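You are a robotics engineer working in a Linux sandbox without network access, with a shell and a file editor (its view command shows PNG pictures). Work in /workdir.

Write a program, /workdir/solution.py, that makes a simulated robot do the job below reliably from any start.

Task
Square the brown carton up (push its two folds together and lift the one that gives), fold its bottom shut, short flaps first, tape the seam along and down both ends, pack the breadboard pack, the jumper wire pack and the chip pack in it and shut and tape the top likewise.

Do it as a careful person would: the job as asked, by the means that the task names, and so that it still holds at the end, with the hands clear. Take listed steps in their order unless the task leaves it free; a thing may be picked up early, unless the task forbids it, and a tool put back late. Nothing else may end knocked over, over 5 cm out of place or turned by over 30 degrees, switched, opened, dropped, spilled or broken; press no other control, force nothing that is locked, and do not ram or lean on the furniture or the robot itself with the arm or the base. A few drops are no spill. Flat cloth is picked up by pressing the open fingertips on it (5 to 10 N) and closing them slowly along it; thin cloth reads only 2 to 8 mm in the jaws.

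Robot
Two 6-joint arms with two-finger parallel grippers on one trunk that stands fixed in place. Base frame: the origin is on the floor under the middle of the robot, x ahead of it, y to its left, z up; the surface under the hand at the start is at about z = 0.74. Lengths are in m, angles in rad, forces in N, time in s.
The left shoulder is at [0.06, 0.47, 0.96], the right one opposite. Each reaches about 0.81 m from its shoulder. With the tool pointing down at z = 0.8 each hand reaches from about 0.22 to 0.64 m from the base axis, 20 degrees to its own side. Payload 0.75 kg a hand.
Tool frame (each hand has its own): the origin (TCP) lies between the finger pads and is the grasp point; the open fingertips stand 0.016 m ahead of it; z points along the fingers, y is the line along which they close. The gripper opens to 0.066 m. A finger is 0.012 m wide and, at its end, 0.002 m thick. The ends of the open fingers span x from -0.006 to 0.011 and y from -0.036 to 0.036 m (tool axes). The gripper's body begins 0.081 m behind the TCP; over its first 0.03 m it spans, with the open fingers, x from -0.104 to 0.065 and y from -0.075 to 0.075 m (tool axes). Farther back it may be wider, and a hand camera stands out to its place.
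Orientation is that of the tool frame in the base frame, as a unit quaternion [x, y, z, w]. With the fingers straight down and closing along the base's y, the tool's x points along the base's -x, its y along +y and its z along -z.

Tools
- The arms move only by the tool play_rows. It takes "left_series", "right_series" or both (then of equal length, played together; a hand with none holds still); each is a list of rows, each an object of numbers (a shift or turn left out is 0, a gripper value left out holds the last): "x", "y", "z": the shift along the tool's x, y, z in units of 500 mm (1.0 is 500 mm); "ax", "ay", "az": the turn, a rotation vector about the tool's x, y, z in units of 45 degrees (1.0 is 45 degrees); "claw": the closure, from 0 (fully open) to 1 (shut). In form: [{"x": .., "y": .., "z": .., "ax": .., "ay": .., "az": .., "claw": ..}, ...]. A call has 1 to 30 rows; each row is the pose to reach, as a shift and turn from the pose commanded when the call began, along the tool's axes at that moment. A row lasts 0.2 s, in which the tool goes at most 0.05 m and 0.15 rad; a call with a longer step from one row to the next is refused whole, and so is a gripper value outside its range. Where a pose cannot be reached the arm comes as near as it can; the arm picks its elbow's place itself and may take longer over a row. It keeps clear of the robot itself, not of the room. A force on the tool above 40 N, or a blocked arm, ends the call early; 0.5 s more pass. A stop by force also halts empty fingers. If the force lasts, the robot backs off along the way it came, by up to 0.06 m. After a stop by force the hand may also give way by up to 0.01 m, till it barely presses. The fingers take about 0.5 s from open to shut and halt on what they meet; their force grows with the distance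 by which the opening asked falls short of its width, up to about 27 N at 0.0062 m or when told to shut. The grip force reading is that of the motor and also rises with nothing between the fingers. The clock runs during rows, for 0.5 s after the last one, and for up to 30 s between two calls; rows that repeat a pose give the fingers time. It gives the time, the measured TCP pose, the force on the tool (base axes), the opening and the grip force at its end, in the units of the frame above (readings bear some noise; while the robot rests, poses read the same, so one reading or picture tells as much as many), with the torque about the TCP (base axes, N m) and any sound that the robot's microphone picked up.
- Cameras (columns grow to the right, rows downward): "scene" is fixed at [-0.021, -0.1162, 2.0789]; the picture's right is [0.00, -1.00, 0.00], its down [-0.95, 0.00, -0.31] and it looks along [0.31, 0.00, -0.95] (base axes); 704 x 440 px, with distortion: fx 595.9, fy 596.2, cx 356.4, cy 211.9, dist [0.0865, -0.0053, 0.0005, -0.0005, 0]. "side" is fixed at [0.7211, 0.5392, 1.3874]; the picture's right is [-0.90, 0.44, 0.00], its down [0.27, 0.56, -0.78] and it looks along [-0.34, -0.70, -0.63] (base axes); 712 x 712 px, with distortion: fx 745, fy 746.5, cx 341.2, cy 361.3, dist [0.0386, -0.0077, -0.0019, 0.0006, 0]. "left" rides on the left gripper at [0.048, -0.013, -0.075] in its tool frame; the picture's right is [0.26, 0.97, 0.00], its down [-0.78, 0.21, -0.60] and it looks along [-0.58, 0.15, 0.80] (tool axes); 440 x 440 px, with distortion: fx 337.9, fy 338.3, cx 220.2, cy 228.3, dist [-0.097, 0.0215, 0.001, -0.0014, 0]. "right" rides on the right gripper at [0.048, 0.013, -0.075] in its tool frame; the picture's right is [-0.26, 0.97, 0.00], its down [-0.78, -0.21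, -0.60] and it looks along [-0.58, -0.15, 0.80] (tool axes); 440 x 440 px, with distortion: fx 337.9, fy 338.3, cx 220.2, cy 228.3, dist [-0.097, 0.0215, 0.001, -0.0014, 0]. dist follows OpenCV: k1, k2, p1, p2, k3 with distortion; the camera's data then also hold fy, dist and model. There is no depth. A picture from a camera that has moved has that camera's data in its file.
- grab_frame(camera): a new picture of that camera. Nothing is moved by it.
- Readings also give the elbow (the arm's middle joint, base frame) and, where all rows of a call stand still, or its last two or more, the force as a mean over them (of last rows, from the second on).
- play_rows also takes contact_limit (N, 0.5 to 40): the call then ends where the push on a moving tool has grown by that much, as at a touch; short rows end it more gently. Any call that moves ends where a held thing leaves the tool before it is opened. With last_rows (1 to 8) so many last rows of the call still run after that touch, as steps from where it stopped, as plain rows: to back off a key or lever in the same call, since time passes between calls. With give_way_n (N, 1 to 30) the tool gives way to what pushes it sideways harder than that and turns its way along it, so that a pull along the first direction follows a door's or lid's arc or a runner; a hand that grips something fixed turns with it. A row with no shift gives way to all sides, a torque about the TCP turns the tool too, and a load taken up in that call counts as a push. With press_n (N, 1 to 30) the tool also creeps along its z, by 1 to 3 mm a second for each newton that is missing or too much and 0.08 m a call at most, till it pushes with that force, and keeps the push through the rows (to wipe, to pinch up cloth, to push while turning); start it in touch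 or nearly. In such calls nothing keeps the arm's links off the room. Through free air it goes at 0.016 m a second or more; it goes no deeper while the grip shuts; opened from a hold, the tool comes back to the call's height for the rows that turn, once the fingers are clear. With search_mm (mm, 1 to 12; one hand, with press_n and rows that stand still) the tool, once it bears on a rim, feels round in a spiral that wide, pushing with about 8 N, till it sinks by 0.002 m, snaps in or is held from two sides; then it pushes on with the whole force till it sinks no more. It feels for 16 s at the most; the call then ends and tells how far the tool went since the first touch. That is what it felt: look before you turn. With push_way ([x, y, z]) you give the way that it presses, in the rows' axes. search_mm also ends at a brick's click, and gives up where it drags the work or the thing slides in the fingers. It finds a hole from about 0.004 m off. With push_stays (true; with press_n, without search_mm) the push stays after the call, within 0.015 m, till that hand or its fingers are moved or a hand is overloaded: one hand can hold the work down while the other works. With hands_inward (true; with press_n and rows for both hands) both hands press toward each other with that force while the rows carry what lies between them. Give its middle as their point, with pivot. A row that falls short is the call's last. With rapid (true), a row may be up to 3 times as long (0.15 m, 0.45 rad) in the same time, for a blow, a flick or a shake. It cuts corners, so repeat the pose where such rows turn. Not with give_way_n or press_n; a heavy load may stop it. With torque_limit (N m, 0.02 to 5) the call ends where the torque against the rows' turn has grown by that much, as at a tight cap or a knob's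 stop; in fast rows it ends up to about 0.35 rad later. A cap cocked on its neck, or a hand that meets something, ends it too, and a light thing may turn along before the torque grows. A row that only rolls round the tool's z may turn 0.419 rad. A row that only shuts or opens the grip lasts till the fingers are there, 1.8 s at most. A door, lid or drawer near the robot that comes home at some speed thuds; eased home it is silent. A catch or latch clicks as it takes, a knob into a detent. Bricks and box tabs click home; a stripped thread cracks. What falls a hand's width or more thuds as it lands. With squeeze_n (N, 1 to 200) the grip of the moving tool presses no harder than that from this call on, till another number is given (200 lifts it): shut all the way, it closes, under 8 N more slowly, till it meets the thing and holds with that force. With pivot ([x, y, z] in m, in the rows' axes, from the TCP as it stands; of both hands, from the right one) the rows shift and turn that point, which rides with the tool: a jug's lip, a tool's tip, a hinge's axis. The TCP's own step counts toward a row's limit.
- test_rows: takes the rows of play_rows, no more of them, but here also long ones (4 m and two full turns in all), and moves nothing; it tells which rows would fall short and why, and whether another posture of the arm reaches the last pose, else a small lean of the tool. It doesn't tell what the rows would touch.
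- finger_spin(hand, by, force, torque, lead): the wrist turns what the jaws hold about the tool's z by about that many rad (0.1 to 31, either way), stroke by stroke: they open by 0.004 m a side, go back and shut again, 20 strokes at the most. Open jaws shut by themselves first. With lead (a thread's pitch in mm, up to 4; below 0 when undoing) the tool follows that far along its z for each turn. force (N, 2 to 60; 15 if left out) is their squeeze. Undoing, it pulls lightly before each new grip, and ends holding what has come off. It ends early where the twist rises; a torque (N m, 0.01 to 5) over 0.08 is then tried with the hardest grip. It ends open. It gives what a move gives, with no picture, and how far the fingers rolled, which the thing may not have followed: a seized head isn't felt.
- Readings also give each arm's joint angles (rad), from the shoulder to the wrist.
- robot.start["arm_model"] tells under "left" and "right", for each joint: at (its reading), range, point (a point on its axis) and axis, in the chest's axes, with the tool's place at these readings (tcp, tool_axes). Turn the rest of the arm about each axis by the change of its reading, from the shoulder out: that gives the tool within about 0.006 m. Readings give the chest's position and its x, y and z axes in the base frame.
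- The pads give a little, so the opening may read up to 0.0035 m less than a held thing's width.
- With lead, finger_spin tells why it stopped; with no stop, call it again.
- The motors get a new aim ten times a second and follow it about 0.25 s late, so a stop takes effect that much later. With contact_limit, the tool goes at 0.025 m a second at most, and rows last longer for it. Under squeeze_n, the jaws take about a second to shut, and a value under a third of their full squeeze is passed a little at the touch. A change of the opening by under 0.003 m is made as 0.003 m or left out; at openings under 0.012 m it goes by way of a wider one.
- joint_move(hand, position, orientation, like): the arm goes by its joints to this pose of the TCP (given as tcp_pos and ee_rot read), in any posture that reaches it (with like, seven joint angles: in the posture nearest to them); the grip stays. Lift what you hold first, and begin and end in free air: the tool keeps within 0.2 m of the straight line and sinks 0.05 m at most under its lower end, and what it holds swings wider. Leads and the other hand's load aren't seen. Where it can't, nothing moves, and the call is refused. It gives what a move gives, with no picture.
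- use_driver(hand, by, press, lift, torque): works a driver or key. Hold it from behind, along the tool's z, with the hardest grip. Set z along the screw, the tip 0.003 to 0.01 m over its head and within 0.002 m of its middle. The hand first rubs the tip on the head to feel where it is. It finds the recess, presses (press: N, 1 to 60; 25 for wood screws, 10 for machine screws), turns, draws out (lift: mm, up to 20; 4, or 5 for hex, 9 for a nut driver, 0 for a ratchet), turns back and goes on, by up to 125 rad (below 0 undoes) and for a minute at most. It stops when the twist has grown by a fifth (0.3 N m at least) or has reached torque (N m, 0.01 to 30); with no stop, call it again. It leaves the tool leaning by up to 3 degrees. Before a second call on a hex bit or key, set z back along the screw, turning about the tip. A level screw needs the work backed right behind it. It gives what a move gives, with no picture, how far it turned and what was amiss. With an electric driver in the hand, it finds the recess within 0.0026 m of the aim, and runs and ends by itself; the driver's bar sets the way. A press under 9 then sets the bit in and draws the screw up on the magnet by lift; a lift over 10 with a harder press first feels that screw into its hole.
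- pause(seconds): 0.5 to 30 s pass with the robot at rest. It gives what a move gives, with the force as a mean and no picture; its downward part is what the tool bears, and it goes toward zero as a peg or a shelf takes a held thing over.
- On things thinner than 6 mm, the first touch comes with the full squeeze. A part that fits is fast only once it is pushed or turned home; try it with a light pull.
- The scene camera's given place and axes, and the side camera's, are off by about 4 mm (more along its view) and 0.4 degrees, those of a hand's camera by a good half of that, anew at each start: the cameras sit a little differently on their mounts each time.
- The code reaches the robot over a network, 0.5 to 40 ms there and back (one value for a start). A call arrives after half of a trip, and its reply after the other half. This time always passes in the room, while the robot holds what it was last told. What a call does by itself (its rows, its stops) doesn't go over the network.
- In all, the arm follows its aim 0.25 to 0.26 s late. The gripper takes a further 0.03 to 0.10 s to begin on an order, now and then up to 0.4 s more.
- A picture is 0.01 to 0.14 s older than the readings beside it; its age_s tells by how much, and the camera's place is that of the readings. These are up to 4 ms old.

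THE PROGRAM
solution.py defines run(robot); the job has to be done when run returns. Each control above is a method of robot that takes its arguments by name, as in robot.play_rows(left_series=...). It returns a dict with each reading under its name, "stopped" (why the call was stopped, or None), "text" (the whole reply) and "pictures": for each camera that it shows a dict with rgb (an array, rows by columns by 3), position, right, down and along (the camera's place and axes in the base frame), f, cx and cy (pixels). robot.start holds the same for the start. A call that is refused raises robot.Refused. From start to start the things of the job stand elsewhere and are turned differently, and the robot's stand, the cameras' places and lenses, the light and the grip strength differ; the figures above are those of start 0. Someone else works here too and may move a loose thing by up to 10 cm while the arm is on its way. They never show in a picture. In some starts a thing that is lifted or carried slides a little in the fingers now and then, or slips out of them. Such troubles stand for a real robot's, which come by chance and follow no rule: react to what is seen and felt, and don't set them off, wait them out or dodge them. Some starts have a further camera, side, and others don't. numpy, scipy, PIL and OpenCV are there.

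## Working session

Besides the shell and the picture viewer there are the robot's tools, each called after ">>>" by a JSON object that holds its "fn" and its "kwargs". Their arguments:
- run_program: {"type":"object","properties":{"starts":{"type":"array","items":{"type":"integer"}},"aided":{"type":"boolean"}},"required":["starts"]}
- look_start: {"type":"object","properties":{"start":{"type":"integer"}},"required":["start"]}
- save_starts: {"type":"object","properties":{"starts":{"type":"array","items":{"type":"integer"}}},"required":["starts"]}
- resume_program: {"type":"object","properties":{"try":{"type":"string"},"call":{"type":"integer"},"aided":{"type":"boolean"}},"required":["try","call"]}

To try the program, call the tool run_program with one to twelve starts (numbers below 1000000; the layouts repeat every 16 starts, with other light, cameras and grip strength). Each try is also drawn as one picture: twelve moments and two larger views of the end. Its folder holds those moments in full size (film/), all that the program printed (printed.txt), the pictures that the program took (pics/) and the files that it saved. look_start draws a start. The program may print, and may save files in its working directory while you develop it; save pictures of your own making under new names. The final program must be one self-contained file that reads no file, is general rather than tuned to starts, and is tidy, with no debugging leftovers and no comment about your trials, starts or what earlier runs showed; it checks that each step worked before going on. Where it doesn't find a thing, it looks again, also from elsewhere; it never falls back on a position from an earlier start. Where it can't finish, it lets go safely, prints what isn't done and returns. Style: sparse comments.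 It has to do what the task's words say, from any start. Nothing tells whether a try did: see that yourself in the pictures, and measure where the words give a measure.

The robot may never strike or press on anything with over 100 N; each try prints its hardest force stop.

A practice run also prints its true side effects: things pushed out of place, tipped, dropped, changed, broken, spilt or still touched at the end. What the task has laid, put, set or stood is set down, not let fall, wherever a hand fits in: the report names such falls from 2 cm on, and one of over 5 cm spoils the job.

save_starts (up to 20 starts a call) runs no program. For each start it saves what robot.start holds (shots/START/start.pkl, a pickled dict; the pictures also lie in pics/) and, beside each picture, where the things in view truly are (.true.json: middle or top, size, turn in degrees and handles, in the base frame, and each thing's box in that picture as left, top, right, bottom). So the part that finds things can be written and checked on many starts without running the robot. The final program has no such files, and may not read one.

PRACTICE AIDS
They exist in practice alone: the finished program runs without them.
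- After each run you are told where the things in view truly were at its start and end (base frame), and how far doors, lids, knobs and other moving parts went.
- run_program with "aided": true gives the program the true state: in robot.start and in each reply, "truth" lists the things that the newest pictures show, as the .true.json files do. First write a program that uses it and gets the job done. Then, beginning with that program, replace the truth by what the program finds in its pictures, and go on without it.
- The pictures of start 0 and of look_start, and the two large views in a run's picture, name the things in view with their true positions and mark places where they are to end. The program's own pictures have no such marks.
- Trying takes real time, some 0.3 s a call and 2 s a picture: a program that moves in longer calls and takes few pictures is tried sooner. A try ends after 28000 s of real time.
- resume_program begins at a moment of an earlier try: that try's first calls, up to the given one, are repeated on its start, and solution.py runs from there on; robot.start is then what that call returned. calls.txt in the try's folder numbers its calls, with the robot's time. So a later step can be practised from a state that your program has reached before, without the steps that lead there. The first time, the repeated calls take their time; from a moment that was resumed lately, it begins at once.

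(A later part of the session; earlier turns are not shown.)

```bash
cd /workdir && cat p/e_packs.py p/m_job.py
```

```text
# Handling the packs

def hand_points():
    """Points of the open hand, in tool axes: fingers, crossbar, housing, camera stalk and wrist."""
    boxes = [((0.002, s * (0.0345 + 0.15 * d), 0.016 - d), (0.017 + 0.6 * d, 0.003 + 0.3 * d, 0))
             for s in (1, -1) for d in np.arange(0, 0.07, 0.01)]
    boxes += [((0, 0, -0.093), (0.06, 0.15, 0.03)), ((-0.07, 0, -0.12), (0.076, 0.05, 0.043)),
              ((0.048, 0, -0.08), (0.034, 0.045, 0.018)), ((0, 0, -0.16), (0.07, 0.07, 0.1))]
    return np.vstack([V(*middle) + np.array(list(product(np.linspace(-0.5, 0.5, 2 + 5 * (size[2] > 0)), repeat=3))) * size
                      for middle, size in boxes])


HAND_POINTS = hand_points()
CARRY_HEIGHT = 0.89
HANDY = V(0.46, 0.12)


class Packing(Seeing):
    def reaches(self, h, points, R):
        a = self.arm[h]
        return all(a.margin(a.posture(p, R)) > 0.08 and a.posture(p, R)[4] > 0.2
                   and np.linalg.norm(p - R[:, 2] * HAND - SHOULDER[h]) < 0.595 for p in points)

    def drag(self, moves, force=6.0):
        """Press a fingertip on something and draw it along the table. moves: hand -> (from, to)."""

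        def pose(h, p):
            home = SHOULDER[h] - p
            turn = Rz(math.degrees(math.atan2(-SIDE[h] * home[0], SIDE[h] * home[1])))
            for R in (turn @ leaning(h, tilt) for tilt in range(10, 47, 6)):
                if self.reaches(h, [p - R @ self.arm[h].tip + UP * z for z in (0, 0.07)], R):
                    break
            return p, R

        for h in moves:
            self.arm[h].use(V(0.002, SIDE[h] * 0.0345, 0.016))
        self.swing({h: (start + UP * 0.07, pose(h, start)[1], 0) for h, (start, _) in moves.items()})
        self.steer({h: (start + UP * 0.006,) for h, (start, _) in moves.items()})
        for part in (0, 0.5, 1, 1):
            self.steer({h: pose(h, start + (end - start) * part) for h, (start, end) in moves.items()},
                       {h: -UP * force for h in moves}, step=0.012 if part else 0.004, by_force=False)
        for h in moves:
            self.arm[h].relax()
        self.go({h: [(self.arm[h].at + UP * 0.01,), (self.arm[h].at + UP * 0.07,)] for h in moves})
        self.rest(moves)

    def find_pack(self, name):
        return self.search(name, lambda view: self.spot_pack(view, name), ["left"])

    @staticmethod
    def grasp(pack, turn, lean, depth=1.0, ahead=0.0):
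        """The TCP's pose with the jaws across the pack and the hand leaning along it."""
        low, W = max(pack.ground + 0.003, pack.ground + pack.size[2] - depth), Rz(pack.yaw + turn)
        return V(*pack.middle[:2], low + 0.016 * cos(lean) + 0.009 * abs(sin(lean))) + W[:, 0] * ahead, W @ Ry(lean) @ DOWN

    def can_grasp(self, pack, way, others=()):
        p, R = self.grasp(pack, *way)
        x, y, z = (points := p + HAND_POINTS @ R.T).T
        floor = np.where(x < 0.195, PLATFORM + 0.01, np.where(y > 0.23, BENCH, pack.ground))
        return (self.reaches("left", [p, p - R[:, 2] * 0.08, V(*p[:2], CARRY_HEIGHT)], R) and (z > floor).all()
                and all(other.depth(points).max() < -0.003 for other in others))

    def pick(self, pack, choose):
        """Take the pack in the way that choose(pack) gives; gives that way, or None if it isn't held."""
        L = self.left
        L.use(np.zeros(3))
        for _ in range(4):
            way = choose(pack)
            if way is None:
                return None
            p, R = self.grasp(pack, *way)
            self.swing({"left": (p + R @ V(0.02, 0, -0.075), R, 0)}, hold=1)
            seen = self.spot_pack(self.look("left"), pack.name) or self.find_pack(pack.name)
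            seen.yaw = pack.yaw + wrapped(seen.yaw - pack.yaw)
            still = np.linalg.norm(seen.middle - pack.middle) < 0.012 and abs(seen.yaw - pack.yaw) < 10
            pack.__dict__.update(seen.__dict__)
            if still and np.linalg.norm(L.at - p) < 0.09:
                break
            self.go({"left": (V(*L.at[:2], max(L.at[2], CARRY_HEIGHT)),)})
        else:
            return None
        p, R = self.grasp(pack, *way)
        self.steer({"left": (p + UP * (pack.size[2] + 0.004), R)})
        self.settle(["left"], 0.001)
        self.steer({"left": (p,)}, step=0.01)
        if L.pos[2] < p[2] + 0.005:
            self.go({"left": (None, None, 1)}, hold=4)
        self.go({"left": (V(*p[:2], CARRY_HEIGHT),)}, 0.02)
        note(self, "pick", pack, way)
        return way if self.holds(pack) else None

    def holds(self, pack):
        return abs(self.left.width - pack.size[1]) < 0.005

    def put(self, pack, p, R):
        """Set the held pack down with the TCP at about p, and let go. False if it was lost before."""
        L = self.left
        self.steer({"left": (p + UP * 0.012, R)})
        self.steer({"left": (p + UP * 0.004,)}, step=0.006)
        held = self.holds(pack)
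        if held:
            self.feel(["left"], far=0.012, force=3.0)
        L.relax()
        self.go({"left": (None, None, max(0.0, 1 - (pack.size[1] + 0.012) / 0.066))}, hold=2)
        return held

    def bench_spots(self):
        free = np.zeros(GRID.shape[:2], bool)
        for y in (0.38, 0.47, 0.56):
            self.peer("left", self.vantages("left", V(0.38, y, BENCH))[0])
            free |= self.look("left").plan("bench", BENCH)
        free = ndimage.uniform_filter(free.astype(float), (65, 41)) > 0.97
        spots = []
        for x, y in sorted(GRID[free & (GRID[..., 1] > 0.39)].tolist(), key=lambda p: p[1] + 2 * abs(p[0] - 0.375)):
            spot = V(x, y, BENCH)
            if all(abs(x - other[0]) > 0.13 or abs(y - other[1]) > 0.085 for other in spots) and 0.3 < x < 0.5:
                spots.append(spot)
        if len(spots) < len(PACKS):
            raise Trouble("there is no room to set the packs aside")
        return spots

    def park(self):
        """Set the packs aside on the bench, as the carton needs the table."""
        spots = dict(zip(reversed(PACKS), self.bench_spots()))
        self.rest()
        self.packs = {name: self.find_pack(name) for name in PACKS}

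        def parked(pack):
            return Pack(pack.name, spots[pack.name] + UP * pack.size[2] / 2, 0, pack.size)

        def onward(pack, way):
            return next(((turn, way[1]) for turn in (0, 180) if self.can_grasp(parked(pack), (turn, way[1]))), None)

        def choose(pack):
            others = [other for other in self.packs.values() if other is not pack]
            turns = sorted((0, 180), key=lambda turn: abs(wrapped(pack.yaw + turn + 20, 360)))
            return next(((turn, lean) for lean in (0, -12, 12, -24, 24, -36, 36) for turn in turns
                         if self.can_grasp(pack, (turn, lean), others) and onward(pack, (turn, lean))), None)

        for _ in range(12):
            waiting = [pack for pack in self.packs.values() if pack.ground < BENCH - 0.01]
            if not waiting:
                return
            pack = min(waiting, key=lambda pack: (choose(pack) is None, np.linalg.norm(pack.middle - SHOULDER["left"])))
            if choose(pack) is None:
                top = pack.middle + UP * pack.size[2] / 2
                self.drag({"left": (top, top + np.r_[capped(HANDY - top[:2], 0.1), 0])})
            elif way := self.pick(pack, choose):
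                p, R = self.grasp(parked(pack), *onward(pack, way))
                self.swing({"left": (V(*p[:2], CARRY_HEIGHT), R)})
                held = self.put(pack, p, R)
                self.go({"left": (V(*p[:2], CARRY_HEIGHT + 0.02),)})
                if held:
                    self.packs[pack.name] = parked(pack)
                    continue
            self.rest()
            self.packs[pack.name] = self.find_pack(pack.name)
        raise Trouble("the packs could not be set aside")


# Squaring the carton up and turning it

ENDS = LONG / 2 + BOARD
FLAT_AT = V(0.34, -0.045, TABLE)
TURN_AT, LOAD_AT = V(0.37, -0.08), V(0.34, 0.01, 0)
FOLD_AT, NEAR_AT = V(0.355, -0.1, 35), V(0.38, -0.11, 30)
RIM = {"bottom": 0.912, "top": 0.8425}


class Box:
    """The standing carton: the middle c of its upper rim, u along the seam and v across it.
    Flap angles go far, right, near, left."""

    def __init__(self, end, x, y, yaw, shear=90, *flaps):
        self.end, self.c, self.yaw, self.shear, self.flaps = end, V(x, y, RIM[end]), yaw, shear, flaps or (0,) * 4
        self.W = Rz(yaw)
        self.v, self.u = self.W[:, 0], self.W[:, 1]

    def at(self, u, v, z):
        return self.c + self.W @ V(v, u, z)

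    def toward(self, other, part):
        x, y, _ = self.c + (other.c - self.c) * part
        return Box(self.end, x, y, self.yaw + (other.yaw - self.yaw) * part)

    def model(self):
        lower = (90 * (self.end == "top"),) * 4
        return {"card": carton(self.c - UP * HIGH / 2, self.W @ Ry(-90), self.shear, lower, self.flaps)}


class Turning(Packing):
    @staticmethod
    def spot_tube(view, near):
        """The lying carton's place, turn and shear, if its front wall is still about where it was."""
        fits = [fitted([view], lying, (*near, shear), (0.008, 0.008, 4, 15)) for shear in (2, 20, 40, 60, 82)]
        values, agree = max(fits, key=lambda fit: fit[1])
        note(None, "tube", *[fit[1] for fit in fits])
        return values if agree > 100 else None

    @staticmethod
    def spot_box(view, end, yaw, flaps):
        for points in blobs(view.plan("card", RIM[end]) | view.plan("roll", RIM[end]), 3)[:1]:
            middle, _, angle = rectangle(points)
            values, agree = fitted([view], lambda *x: Box(end, *x).model(), (*middle, yaw + wrapped(angle - yaw, 90), 90, *flaps),
                                   (0.02, 0.02, 5, 5, 15, 15, 15, 15), 0.03)
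            note(None, "spot", agree)
            if agree > 100:
                return Box(end, *values)

    def find_box(self, end, yaw=0, flaps=(0, 0, 0, 0)):
        box = self.search("standing carton", lambda view: self.spot_box(view, end, yaw, flaps))
        note(self, "box", box)
        return box

    def place_flat(self):
        """Draw the flat carton to where both hands can work on it."""
        for _ in range(5):
            x, y, yaw = self.search("flat carton", self.spot_flat)
            note(self, "flat", x, y, yaw)
            if np.abs((V(x, y, yaw) - (*FLAT_AT[:2], 0)) / (0.012, 0.012, 3)).max() < 1:
                return V(x, y, TABLE), Rz(yaw)
            grips = {"left": V(0, 0.06, 0.0085), "right": V(0, -0.16, 0.012)}
            self.drag({h: (V(x, y, TABLE) + Rz(yaw) @ grip, FLAT_AT + grip) for h, grip in grips.items()})
        raise Trouble("the flat carton does not slide")

    def pinch_folds(self, O, W):
        L, R = self.left, self.right
        ey = W[:, 1]
        L.use(V(0, -0.002, 0.012))
        R.use(V(0, -0.033, 0.012))
        self.swing({"left": (O + 0.118 * ey + 0.07 * UP, W @ leaning("left", 34), 1),
                    "right": (O - 0.258 * ey + 0.07 * UP, W @ leaning("right", 33), 0)})
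        self.steer({h: (a.at - 0.053 * UP,) for h, a in self.arm.items()})
        self.steer({h: () for h in HANDS})
        floor = self.feel(HANDS)
        self.floor = {h: floor[h][2] for h in HANDS}
        for h, rise in (("left", 0.0025), ("right", 0.008)):
            a = self.arm[h]
            a.at = V(*a.at[:2], floor[h][2] + rise)
        self.go({h: () for h in HANDS})
        for _ in range(2):
            self.steer({h: () for h in HANDS})
        for _ in range(5):
            self.steer({"left": (L.at - ey * 0.0038,), "right": (R.at + ey * 0.0034,)})
        for _ in range(15):
            if R.push @ ey > 7:
                break
            force = ey * max(R.push @ ey + 2.5, 1)
            self.steer({"left": (), "right": (R.at + ey * 0.001,)}, {"right": force}, {"left": -force})

    def pop(self, W):
        """Push the folds together and lift the right one till the carton gives."""
        L, R = self.left, self.right
        ey = W[:, 1]
        span, force = np.linalg.norm(R.pos - L.pos), 12.5
        L.at = V(*L.pos[:2], L.at[2])
        for _ in range(25):
            way = unit(L.at - R.pos)
            high = R.at[2] > self.floor["right"] + 0.069
            force += high
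            rise = 0.007 * np.cross(W[:, 0], way) * (R.push @ way > 9 and not high)
            self.steer({"left": (), "right": (R.at + rise,)}, {"right": way * force}, {"left": -ey * max(R.push @ ey, 0)})
            if span - np.linalg.norm(R.pos - L.pos) > 0.008 or force > 19:
                break
        tell(self, "pop", hands=HANDS)
        R.relax()

    def square(self, O, W):
        L, R = self.left, self.right
        ey = W[:, 1]
        self.pinch_folds(O, W)
        hinge = V(*R.pos[:2], self.floor["right"] + 0.005) + ey * SHORT
        arc = lambda angle: hinge + SHORT * (UP * sin(angle) - ey * cos(angle))
        self.pop(W)
        for angle in (40, 50, 60, 70, 80, 88, 94):
            self.steer({"left": (), "right": (arc(angle), W @ leaning("right", min(33, 60 - 0.55 * angle)))},
                       brace={"right": unit(L.at - arc(angle)) * 5, "left": -ey * 4}, step=0.008)
        down = {"right": -UP * 12}
        R.rebase()
        self.steer({"right": (None, W @ leaning("right", -1))}, down, step=0.008, by_force=False)
        R.use(V(0, 0.033, 0.014))
        self.steer({"right": (None, W @ leaning("right", -9))}, down, step=0.008, by_force=False)
        L.relax()
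        self.go({"left": (L.at + ey * 0.02 + UP * 0.01,)}, 0.01)
        self.go({"left": [(L.at + ey * 0.05 + UP * 0.05,), (L.at + ey * 0.12 + UP * 0.2,)]})
        top = R.at
        hinge = hinge + top - arc(94)
        for angle in (104, 114, 124, 133):
            self.steer({"right": (arc(angle),)}, {"right": -UP * min(12, 40 - angle / 4)}, step=0.008, by_force=False)
        R.relax()
        self.go({"right": [(arc(angle) + UP * (133 - angle) / 2500,) for angle in range(123, 82, -10)]}, 0.012)
        self.go({"right": (R.at + UP * 0.08,)})
        self.rest()
        tell(self, "square", "side")

    def clasp_pose(self, h, W, roll, tilt):
        inward = -SIDE[h] * Y
        z = inward * cos(tilt) - UP * sin(tilt)
        return W @ Ry(roll) @ frame(z, np.cross(z, -(UP * cos(tilt) + inward * sin(tilt))))

    def clasp(self, c, W, roll, tilt):
        """Take the carton between the fingertips of both hands, by its end walls."""
        u = W[:, 1]
        for a in self.arm.values():
            a.use(V(0, 0, 0.014))
        self.swing({h: (c + SIDE[h] * u * (ENDS + 0.06) + UP * 0.12, self.clasp_pose(h, W, roll, tilt), 0.25) for h in HANDS})
        self.steer({h: (c + SIDE[h] * u * (ENDS + 0.03),) for h in HANDS}, step=0.03)
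        self.steer({h: (c + SIDE[h] * u * (ENDS + 0.012),) for h in HANDS})
        self.steer({h: (c + SIDE[h] * u * ENDS,) for h in HANDS}, step=0.006)
        for force in (3, 5, 7):
            self.carry([(c, W, roll, tilt)], 0.006, force)

    def carry(self, way, step=0.02, force=7.0):
        """way: the poses of the point between the hands. The hands are aimed at the walls where they are."""
        L, R = self.left, self.right
        u, onward = unit(L.at - R.at), way[-1][1][:, 1]
        wide = (L.pos - R.pos) @ u / 2 - ENDS
        if wide < -0.006:
            raise Trouble("the carton is not between the hands")
        shift = np.clip((L.lead + R.lead + 0.7 * (L.at - L.pos + R.at - R.pos)) @ u / 2, -0.015, 0.015)
        for h, a in self.arm.items():
            a.lead, a.yields = a.lead - u * (a.lead @ u), False
            a.at, keep = a.at + u * ((a.pos - a.at) @ u), a.at
            a.trim()
            a.at, a.press = keep, -SIDE[h] * onward * force
            a.lead = rv(np.cross(u, onward)) @ (a.lead + u * (shift + SIDE[h] * wide))
        self.go({h: [(c + SIDE[h] * W[:, 1] * ENDS, self.clasp_pose(h, W, roll, tilt)) for c, W, roll, tilt in way] for h in HANDS}, step)

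    def unclasp(self):
        u = unit(self.left.at - self.right.at)
        for a in self.arm.values():
            a.relax()
        self.go({h: (a.at + SIDE[h] * u * 0.012,) for h, a in self.arm.items()}, 0.004)
        self.go({h: [(a.at + SIDE[h] * u * 0.025,), (a.at + SIDE[h] * u * 0.03 + UP * 0.12, rv(np.cross(UP, u) * -0.4 * SIDE[h]) @ a.R)] for h, a in self.arm.items()})
        self.rest()

    def stand(self, x, y, yaw, shear):
        """Take up the lying tube and stand it on its top flaps."""
        W, level, aside = Rz(yaw), np.eye(3), 0.028
        grip = V(x, y, TABLE + BOARD) + W @ V(-aside, -(SHORT / 2 + aside) / tan(shear), SHORT / 2 + aside)
        high, down = V(*TURN_AT, 0.935), V(*TURN_AT, RIM["bottom"] - HIGH / 2 + aside)
        self.clasp(grip, W, 90, 0)
        self.carry([(grip + UP * 0.03, W, 90, 0)])
        self.carry([(high, level, 90, 0)])
        for roll in range(105, 181, 15):
            self.carry([(high, level, roll, (90 - roll) / 7.5)], 0.012)
        self.carry([(down + UP * 0.01, level, 180, -12)], 0.01)
        self.carry([(down - UP * 0.002, level, 180, -12)], 0.005)
        self.unclasp()

    def slide(self, box, goal):
        """Shift and turn the standing carton on the table."""
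        self.clasp(box.at(0, 0, -0.035), box.W, 0, 58)
        for step in (box.toward(goal, part) for part in (0.25, 0.5, 0.75, 1)):
            self.carry([(step.at(0, 0, -0.034), step.W, 0, 58)], 0.012)
        self.unclasp()

    def flip(self, box):
        """Turn the carton over onto its taped bottom."""
        level, below = np.eye(3), 0.034
        grip, high = box.at(0, 0, -below), V(*TURN_AT, 0.915)
        down = V(*TURN_AT, RIM["top"] - HIGH + below)
        self.clasp(grip, box.W, 195, -15)
        self.carry([(grip + UP * 0.02, box.W, 195, -15)])
        self.carry([(high, level, 195, -15)])
        for roll in range(180, 14, -15):
            self.carry([(high, level, roll, (105 - roll) / 6)], 0.012)
        self.carry([(V(*TURN_AT, 0.84), level, 15, 20)], 0.012)
        self.carry([(down + UP * 0.01, level, 15, 30)], 0.01)
        self.carry([(down - UP * 0.002, level, 15, 32)], 0.005)
        self.unclasp()
```

```bash
cd /workdir && cat p/n_flaps.py p/o_tape.py p/q_job.py p/z_dev.py dev/x5.py
```

```text
# Folding the flaps

class Folding(Turning):
    def fold_short(self, box):
        """Crease both short flaps far in, so that they stay down."""
        at = lambda h, r, angle: box.at(SIDE[h] * (LONG / 2 - r * sin(angle)), 0, r * cos(angle) - 0.005)
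        for a in self.arm.values():
            a.use(V(0, 0, 0.012))
        self.swing({h: (at(h, 0.06, -35) + UP * 0.08, box.W @ leaning(h, 25), 1) for h in HANDS})
        self.steer({h: (at(h, 0.06, -25),) for h in HANDS})
        self.steer({h: (at(h, 0.055, -10),) for h in HANDS})
        for angle in range(10, 141, 20):
            k = np.clip((angle - 50) / 70, 0, 1)
            self.steer({h: (at(h, 0.052 - 0.017 * k, angle - 4), box.W @ leaning(h, 25 - 5 * k)) for h in HANDS}, step=0.01)
        self.go({h: (a.at + UP * 0.12 + SIDE[h] * box.u * 0.02, box.W @ leaning(h, 25)) for h, a in self.arm.items()})
        self.rest()

    @staticmethod
    def flap_grip(h, box, angle, back=0.0, out=0.0):
        """The right hand's pose at the right end of the far long flap, or the left's at the left end of the near one."""
        u, v = -SIDE[h] * box.u, -SIDE[h] * box.v
        along, normal = UP * cos(angle) - v * sin(angle), v * cos(angle) + UP * sin(angle)
        tilt = 75 if h == "left" else 60
        R = frame(u * sin(tilt) - along * cos(tilt), -SIDE[h] * normal)
        return box.c + v * (SHORT + BOARD) / 2 - u * 0.077 + along * 0.051 + normal * out - R[:, 2] * back, R

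    def pinch_flap(self, h, box, angle):
        self.arm[h].use(np.zeros(3))
        self.swing({h: (*self.flap_grip(h, box, angle, 0.07), 0)}, bend=-SIDE[h])
        self.steer({h: self.flap_grip(h, box, angle)})
        self.steer({h: (None, None, 1)}, hold=4)
        note(self, "pinch", h, self.arm[h].width * 1000)

    def draw(self, found, box):
        """The right hand takes the far long flap and draws the carton to `box`."""
        self.pinch_flap("right", found, found.flaps[0])
        way = [found.toward(box, part) for part in (0.25, 0.5, 0.75, 1)]
        self.go({"right": [(p + UP * 0.002, R) for p, R in (self.flap_grip("right", step, 0) for step in way)]}, 0.01)
        self.steer({"right": self.flap_grip("right", box, 0)})

    def fold_long(self, found, goal):
        """The right hand folds the far long flap while the left keeps the short flaps down.
        It draws the carton to `goal`, where the left folds the near one and is left holding both."""
        L, box = self.left, Box(found.end, *FOLD_AT)
        u, W = box.u, box.W
        self.draw(found, box)
        L.use(V(0, -0.0345, 0.015))
        self.swing({"left": (box.at(0.073, 0, 0.13), W @ leaning("left", 32), 0)})
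        self.steer({"left": [(box.at(0.003, 0, 0.076),), (box.at(-0.047, 0.015, 0.061),)], "right": ()})
        self.steer({"left": [(box.at(-0.047, 0.015, -0.003), W @ leaning("left", 25)), (box.at(-0.047, -0.004, -0.005),)]}, step=0.008)
        for angle in (20, 40):
            self.steer({"right": self.flap_grip("right", box, angle)}, step=0.012)
        self.go({"left": [(L.at + UP * 0.06 + u * 0.01, W @ leaning("left", 32)), (L.at + UP * 0.13 + u * 0.1,)]}, 0.015)
        self.steer({"right": [self.flap_grip("right", box, angle) for angle in (54, 70)]}, step=0.012)
        box = Box(box.end, *NEAR_AT)
        self.steer({"right": self.flap_grip("right", box, 70)}, step=0.01)
        self.steer({"right": ()})
        self.pinch_flap("left", box, found.flaps[2])
        for angle in (25, 50, 72):
            self.steer({"left": self.flap_grip("left", box, angle)}, step=0.012)
        self.go({"left": self.flap_grip("left", box, 42)}, 0.02)
        self.go({"left": (None, None, 0.5)}, hold=3)
        self.go({"left": self.flap_grip("left", box, 42, 0.08)}, 0.02)
        tell(self, "free")
        box = goal
        self.steer({"right": self.flap_grip("right", box, 70)}, step=0.01)
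        self.steer({"right": ()})
        near = lambda angle: box.at(0.04, 0.037 * sin(angle) - SHORT / 2 - BOARD * cos(angle), 0.001 + 0.037 * cos(angle) + BOARD * sin(angle))
        L.use(V(0.011, -0.0335, 0.016))
        self.swing({"left": (near(34) + UP * 0.06, box.W @ leaning("left", 42) @ Rz(90), 0)})
        self.steer({"left": (near(34) + UP * 0.01,)})
        for angle in (50, 72):
            self.steer({"left": (near(angle),)}, brace={"left": -UP * (angle - 40) / 3}, step=0.008)
        self.go({"right": (*self.flap_grip("right", box, 70, 0, 0.004), 0.7)}, hold=3)
        self.go({"right": self.flap_grip("right", box, 70, 0.08, 0.006)}, 0.015)
        self.steer({"left": (near(90),)}, {"left": -UP * 16}, step=0.008, by_force=False)
        self.settle(["left"], 0.003, {"left": -UP * 22})
        tell(self, "long", "side", hands=["left"])
        self.rest(["right"])


# Taping

GUN_GRIP, GUN_TOOL = V(-0.0843, -0.027, 0.026), Ry(-38) @ DOWN
ROLLER, ROLLER_RADIUS = GUN_TOOL.T @ (V(0.104, -0.0597, 0.029) - GUN_GRIP), 0.0125
GUN_WEIGHT, GUN_HIGH = UP * 4.5, (V(0.38, -0.42, 1.06), Rz(20) @ GUN_TOOL)
WALL = ENDS + ROLLER_RADIUS


class Taping(Folding):
    def take_gun(self):
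        R = self.right
        for _ in range(4):
            pose = self.search("tape gun", self.spot_gun, ["right"])
            self.peer("right", self.vantages("right", V(*pose[:2], TABLE) - Rz(pose[2])[:, 0] * 0.04, (0.3, 0.26))[0])
            pose, agree = fitted([self.look("right")], gun, pose, (0.005, 0.005, 3))
            note(self, "agree", agree)
            if agree < 60:
                self.rest(["right"])
                continue
            self.gun_place = V(*pose[:2], TABLE) + Rz(pose[2]) @ GUN_GRIP, Rz(pose[2]) @ GUN_TOOL
            self.swing({"right": GUN_HIGH})
            self.swing({"right": (*self.over_gun(0.045), 0)}, bend=-1)
            again, agree = fitted([self.look(), self.look("right")], gun, pose, (0.01, 0.01, 3))
            note(self, "gun", pose, again, agree)
            if agree > 30 and np.linalg.norm(again[:2] - pose[:2]) < 0.006:
                self.steer({"right": self.over_gun(0.012)})
                self.steer({"right": self.over_gun(0)}, step=0.006)
                self.settle(["right"], 0.001)
                self.go({"right": (None, None, 1)}, hold=5)
                if self.holds_gun():
                    self.steer({"right": self.over_gun(0.045)}, brace={"right": GUN_WEIGHT})
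                    self.swing({"right": GUN_HIGH})
                    R.use(ROLLER)
                    return
                self.go({"right": (None, None, 0)}, hold=3)
            self.go({"right": self.over_gun(0.045)})
            self.rest(["right"])
        raise Trouble("the tape gun could not be taken")

    def over_gun(self, height):
        """The hand pitches up as far as needed to keep the wrist from going straight."""
        p, R = self.gun_place
        for pitch in np.arange(0, 1 + 400 * height):
            if self.right.posture(p + UP * height, R @ Ry(-pitch))[4] > 0.35:
                break
        return p + UP * height, R @ Ry(-pitch)

    def holds_gun(self):
        return 0.018 < self.right.width < 0.03

    def return_gun(self):
        self.right.use(np.zeros(3))
        self.swing({"right": GUN_HIGH})
        self.swing({"right": self.over_gun(0.045)}, bend=-1)
        self.steer({"right": self.over_gun(0.015)}, brace={"right": GUN_WEIGHT})
        self.steer({"right": self.over_gun(0.001)}, brace={"right": GUN_WEIGHT}, step=0.008)
        self.go({"right": (None, None, 0)}, hold=3)
        self.go({"right": self.over_gun(0.045)})
        self.rest(["right"])

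    @staticmethod
    def roller_pose(box, u, z, lean):
        """The gun upright over the seam, leaning back by `lean`; z counts from the shut flaps."""
        return box.at(u, 0, z + 0.002), box.W @ np.column_stack([-UP, -Y, -X]) @ Rz(lean) @ GUN_TOOL

    def tape_place(self, end):
        """Where the carton has to stand for the right arm to get at both end walls."""

        def room(box):
            poses = [self.roller_pose(box, -WALL, -0.037, 13), self.roller_pose(box, WALL, -0.04, 70)]
            qs = [self.right.posture(at - R @ ROLLER, R) for at, R in poses]
            return min(-9 if q is None else min(self.right.margin(q), q[2] - 0.4, q[4] - 0.1, 0.2) for q in qs)

        return max((Box(end, 0.34, y, yaw) for y in (-0.12, -0.13, -0.14, -0.15, -0.16) for yaw in range(30, 41)), key=room)

    def roll(self, box, u, z, lean, ahead=0.0, down=0.0, step=0.008):
        """Move the roller, pressing with these forces; gives how often the tape was heard to take."""
        before = self.heard.count("rip")
        self.steer({"right": self.roller_pose(box, u, z, lean)}, brace={"right": GUN_WEIGHT + box.u * ahead - UP * down}, step=step)
        gtell(self, box, u, z, lean)
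        return self.heard.count("rip") - before

    def stick(self, box, side, z, lean):
        """Press the roller against an end wall till the tape takes; gives the u that it took."""
        for depth in np.arange(0, 0.016, 0.003):
            if self.roll(box, side * (WALL - depth), z, lean, -side * 4):
                break
        return side * (WALL - depth)

    def hold_aside(self, box):
        """The left hand leaves the seam and holds the carton by the far flap."""
        L = self.left
        L.relax()
        self.go({"left": [(L.at + UP * 0.012,), (L.at + UP * 0.03 + box.u * 0.06,)]}, 0.012)
        L.use(V(0.011, 0, 0.016))
        spot = box.at(0.05, 0.05, 0.005)
        self.swing({"left": (spot + UP * 0.03, box.W @ Rz(-65) @ leaning("left", 45) @ Rz(90), 1)})
        self.steer({"left": (spot + UP * 0.006,)})
        self.steer({"left": (spot,)}, {"left": -UP * 16}, by_force=False)

    def tape(self, box):
        """One strip: up the right end, along the seam and down the left end."""
        L, R = self.left, self.right
        view = self.look()
        values, agree = fitted([view], lambda *x: Box(box.end, *x, 90, 90, 90, 90, 90).model(), (*box.c[:2], box.yaw), (0.006, 0.006, 2), 0.015)
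        box = Box(box.end, *values)
        note(self, "agree", agree); note(self, "box", box)
        self.take_gun()
        self.swing({"right": self.roller_pose(box, -WALL - 0.045, 0.05, 30)})
        self.roll(box, -WALL - 0.03, -0.04, 20, step=0.02)
        self.roll(box, -WALL - 0.008, -0.037, 14)
        u = self.stick(box, -1, -0.037, 13)
        self.roll(box, u, -0.01, 14, 4)
        self.roll(box, -WALL - 0.002, 0.022, 18, 0, -2)
        self.roll(box, 0.008 - ENDS, 0.022, 18, 0, -1)
        self.roll(box, 0.008 - ENDS, ROLLER_RADIUS, 16, 1, 6)
        self.roll(box, -0.045, ROLLER_RADIUS, 14, 1, 7)
        self.hold_aside(box)
        self.roll(box, 0.03, ROLLER_RADIUS, 16, 1, 7)
        self.roll(box, ENDS - 0.006, ROLLER_RADIUS, 24, 1, 7)
        self.roll(box, WALL - 0.004, 0.016, 50)
        self.roll(box, WALL + 0.004, -0.004, 70)
        self.roll(box, WALL + 0.004, -0.011, 70)
        u = self.stick(box, 1, -0.011, 70)
        self.roll(box, u, -0.035, 70, -4)
        for z, lean in ((-0.035, 62), (-0.02, 50), (0.02, 36), (0.07, 15)):
            self.roll(box, WALL + 0.028, z, lean, step=0.012)
        L.relax()
        self.go({"left": [(L.at + UP * 0.015,), (L.at + UP * 0.05 + box.u * 0.05 + box.v * 0.05,)]}, 0.015)
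        self.return_gun()
        self.rest()


# The job

class Job(Taping):
    def load(self):
        """Stack the packs in the middle, where the short flaps pass them when they fold."""
        L, floor = self.left, TABLE + 2 * BOARD
        for name in PACKS:
            pack = self.packs[name]
            lean, depth = (-22, 0.013) if floor < TABLE + 0.015 else (-17, 0.016)
            way = self.pick(pack, lambda pack: (wrapped(pack.yaw) - pack.yaw, lean, depth, pack.size[0] / 4))
            box = self.find_box("top")
            p, R = self.grasp(Pack(name, V(*box.at(0, 0.009, 0)[:2], floor + pack.size[2] / 2), box.yaw, pack.size), 0, *way[1:])
            self.go({"left": (V(*L.at[:2], 0.96),)})
            self.swing({"left": (V(*p[:2], 0.96), R)})
            self.steer({"left": (V(*p[:2], 0.945),)})
            self.steer({"left": (V(*p[:2], 0.87),)})
            self.put(pack, p, R)
            tell(self, name[:4], "side", hands=["left"]); note(self, "pick", pack, way)
            self.go({"left": (V(*p[:2], 0.96),)}, 0.02)
            floor += pack.size[2]
        self.rest()
import pickle as _pk, base64 as _b64, zlib as _z
np.set_printoptions(precision=4, suppress=True, linewidth=150)
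LOG = []; MARKS = {}
def ff(v, k=1): return ','.join(f'{x*k:.0f}' for x in v)
class Done(Exception): pass
class Spy:
    def __init__(s, robot, n=0): s.r = robot; s.start = robot.start; s.Refused = robot.Refused; s.n = n; s.truth = robot.start.get('truth', []); s.job = None; s.last = robot.start
    def __getattr__(s, name):
        def call(**kw):
            r = getattr(s.r, name)(**kw); s.n += 1
            if 'truth' in r: s.truth = r['truth']
            if name == 'grab_frame': LOG.append(('pic', s.n, kw['camera'], {k: v for k, v in s.last.items() if k not in ('pictures', 'text')}, r['pictures'][kw['camera']], r.get('truth')))
            elif name != 'test_rows':
                s.last = r
                LOG.append(('move', {h: s.job.arm[h].cmd for h in HANDS}, {k: v for k, v in r.items() if k != 'pictures'}, s.n, {h: (a.at, a.R, a.tip) for h, a in s.job.arm.items()}))
                s.job.take(r); s.job.heard = s.job.heard[:len(s.job.heard) - len(r.get('heard') or '')]; mark(s.job, str(s.n))
                if r.get('heard'): print(r['heard'].replace('rip', '~').replace(', ', ''), end='')
                if r['stopped']: print(f'STOP@{s.n}', r['stopped'][:70])
                for l in r.get('text', '').split('\n'):
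                    if l and not l.startswith(('time_s', 'left_', 'right_', 'left joints', 'right joints', 'heard:', 'chest', 'stops so', 'stopped')): print(f'NOTE@{s.n}', l[:140])
            return r
        return call
def truth(J, cam=None):
    if cam: J.robot.grab_frame(camera=cam if cam != 'side' or 'side' in J.robot.start['pictures'] else 'scene')
    return {t['name'].replace('brown carton ', ''): t for t in J.robot.truth}
def tell(J, tag='', cam=None, hands=(), gun=False):
    T = truth(J, cam); s = f'<{tag}@{J.robot.n}> '
    for n, t in sorted(T.items()):
        k = ''.join(w[0] for w in n.split())
        if 'now' in t and (k == 'lw' or (k[-1] == 'f' and abs(t['now']) > 1.9) or (k == 'rw' and 'left wall' not in T)): s += f"{k}={t['now']:.0f} "
    for n in ('brown carton', 'red tape gun')[:1 + gun]:
        if n in T: s += f"| {ff(T[n]['centre'], 1000)} y{T[n].get('yaw'):.0f} t{T[n].get('tilt')} "
    for h in hands: a = J.arm[h]; s += f'| {h[0].upper()} {ff(a.pos, 1000)} e {ff(a.pos - a.at, 1000)} P {ff(a.push)} '
    print(s); return T
def gtell(J, box, u, z, lean):
    T = truth(J); g = T.get('red tape gun'); R = J.right; s = f'<{u*1e3:.0f},{z*1e3:.0f},{lean}@{J.robot.n}>'; b = T.get('brown carton')
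    if g and g['centre'][2] > 0.78:
        from scipy.optimize import least_squares
        c = V(*g['centre']); hd = V(*g['handles'][0]) - c; R0 = R.axes @ GUN_TOOL.T; y = math.radians(g['yaw'])
        def res(x):
            G = rv(x) @ R0
            return np.r_[(G @ V(-0.0935, -0.0175, 0) - hd) / 0.0005, (math.degrees(math.acos(np.clip(G[2, 2], -1, 1))) - g['tilt']) / 0.4, (G[1, 0] * math.cos(y) - G[0, 0] * math.sin(y)) / 0.01, x / 0.2]
        G = rv(least_squares(res, np.zeros(3)).x) @ R0
        s += ' ro ' + ff(box.W.T @ (c + G @ V(0.141, -0.05, 0) - box.at(0, 0, 0.002)), 1e3) + ' sl ' + ff(np.degrees(rlog(R0.T @ G)))
    s += f' e {ff(box.W.T @ (R.pos - R.at), 1e3)} P {ff(box.W.T @ R.push)}'
    if b and truebox(T) is not None: t = truebox(T); s += f' | {ff(box.W.T @ (t[:3] - box.c), 1e3)} {t[3]:.0f}'
    print(s)
def truebox(T):
    t = T.get('brown carton')
    if not t or t['centre'][2] < 0.77: return None
    yaw = wrapped(t['yaw'] + 90); up = t['centre'][2] < 0.83
    sh = T.get('left wall', T.get('right wall', {'now': 88}))['now']
    return np.r_[V(*t['centre']) + Rz(yaw) @ V(0.072 * (-1 if up else 1), -0.07 * cos(sh), 0) + UP * HIGH / 2, yaw]
def note(J, tag, *a):
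    if J is None: return print(tag, *[ff(x, 1e3) if isinstance(x, np.ndarray) else x for x in a])
    T = truth(J); t = T.get('brown carton'); s = f'<{tag}@{J.robot.n}>'
    if tag == 'cal': print(s, f'{a[2]:.2f}', t and ff((a[1][:3] - (*t['centre'][:2], t['yaw'] + 90)) * V(1e3, 1e3, 10)), 'L', ff(np.degrees(a[1][3:9])), 'R', ff(np.degrees(a[1][18:24])))
    elif tag == 'pick':
        t = T.get(a[0].name); L = J.left
        print(s, a[0].name[:4], ff(a[0].middle, 1e3), int(a[0].yaw), a[1], f'w{L.width*1e3:.0f}', t and (ff(L.axes.T @ (V(*t['centre']) - L.tcp), 1e3), t['tilt']))
    elif tag == 'box':
        b = a[0]; tb = truebox(T); print(s, ff(b.c, 1e3), f'y{b.yaw:.0f} s{b.shear:.0f}', ff(b.flaps), '| true', tb is not None and ff(tb * (1e3, 1e3, 1e3, 1)), end=' '); tell(J)
    elif tag == 'gun': t = T.get('red tape gun'); print(s, ff(a[0] * (1e3, 1e3, 1)), ff(a[1] * (1e3, 1e3, 1)), a[2], t and ff(np.r_[V(*t['centre'][:2]) + (Rz(t['yaw']) @ V(.0373, .0095, 0))[:2], t['yaw']] * (1e3, 1e3, 1)))
    elif tag == 'flat': print(s, ff(V(*a) * (1e3, 1e3, 1)), t and ff(V(*t['centre'][:2], t['yaw'] + 90) * (1e3, 1e3, 1)))
    else: print(s, *[ff(x, 1e3) if isinstance(x, np.ndarray) else f'{x:.3g}' if isinstance(x, float) else x for x in a])
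import io as _io
class _P(_pk.Pickler):
    def persistent_id(s, o): return o.__name__ if isinstance(o, type) and globals().get(o.__name__) is o and o.__module__ == Done.__module__ else None
class _U(_pk.Unpickler):
    def persistent_load(s, n): return globals()[n]
def mark(J, name):
    f = _io.BytesIO(); _P(f).dump({k: v for k, v in J.__dict__.items() if k not in ('robot',)} | {'reply': {k: v for k, v in getattr(J, 'reply', {}).items() if k != 'pictures'}})
    MARKS[name] = (J.robot.n, f.getvalue())
def devrun(robot, stages):
    spy = Spy(robot, RESUME[1] if RESUME else 0)
    if RESUME:
        J = Job.__new__(Job); J.__dict__.update(_U(_io.BytesIO(_z.decompress(_b64.b64decode(RESUME[2])))).load()); J.robot = spy
        names = [s[0] for s in stages]; stages = stages[names.index(RESUME[0]):]
    else: J = Job(spy)
    spy.job = J
    try:
        for name, f in stages:
            mark(J, name); f(J)
        mark(J, 'end')
    except Done: print('gave up')
    except Exception as e:
        import traceback; print('EXC', repr(e)[:200], [(f.name, f.lineno) for f in traceback.extract_tb(e.__traceback__)[1:]], 'call', spy.n)
    finally:
        _pk.dump(LOG, open('log.pkl', 'wb')); _pk.dump(MARKS, open('marks.pkl', 'wb'))
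def s_home(J):
    for h in HANDS: J.travel(h, posture(h,REST[h], DOWN))
def s_flat(J): J.O=J.place_flat()
def s_square(J): J.square(*J.O)
def s_stand(J):
    t=J.search('tube',lambda v:J.spot_tube(v,(*J.O[0][:2],0))); print('tube',ff(t*(1e3,1e3,1,1))); tell(J); assert t[3]>65; J.stand(*t)
def s_short(end):
    return lambda J: J.fold_short(J.find_box(end))
def s_long(end):
    def f(J): J.box=J.tape_place(end); print("place",J.box.c,J.box.yaw); J.fold_long(J.find_box(end,0,(0,70,0,70)),J.box)
    return f
def s_tape(J): J.tape(J.box)
def s_ends(J):
    b=J.find_box(J.box.end,35,(90,)*4)
    for h in HANDS:
        t=b.at(SIDE[h]*ENDS,0,-0.025); a=J.arm[h]
        f=lambda q:unit(a.fk(q)[0]+a.fk(q)[1]@EYE-t)@b.u*SIDE[h]
        J.peer(h,max(J.vantages(h,t,(0.2,0.25)),key=f)); J.look(h)
    J.rest()
def s_slide(J): J.slide(J.find_box('bottom',35,(90,)*4),Box('bottom',*TURN_AT,0))
def s_flip(J): J.flip(J.find_box('bottom',0,(90,)*4))
def s_load(J): J.slide(J.find_box('top'),Box('top',*LOAD_AT)); J.load()
def s_end(J): J.find_box('top',35,(90,)*4)
STAGES=[('home',s_home),('cal',Job.calibrate),('park',Job.park),('flat',s_flat),('square',s_square),('stand',s_stand),('short',s_short('bottom')),('long',s_long('bottom')),('tape',s_tape),('ends',s_ends),('slide',s_slide),('flip',s_flip),('load',s_load),('short2',s_short('top')),('long2',s_long('top')),('tape2',s_tape),('fin',s_ends)]
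UNTIL='fin'
def run(robot):
    S=[(n,(lambda J,f=f:getattr(J,f.__name__)()) if f.__qualname__[0].isupper() else f) for n,f in STAGES]
    devrun(robot,S[:[n for n,f in S].index(UNTIL)+1])
```

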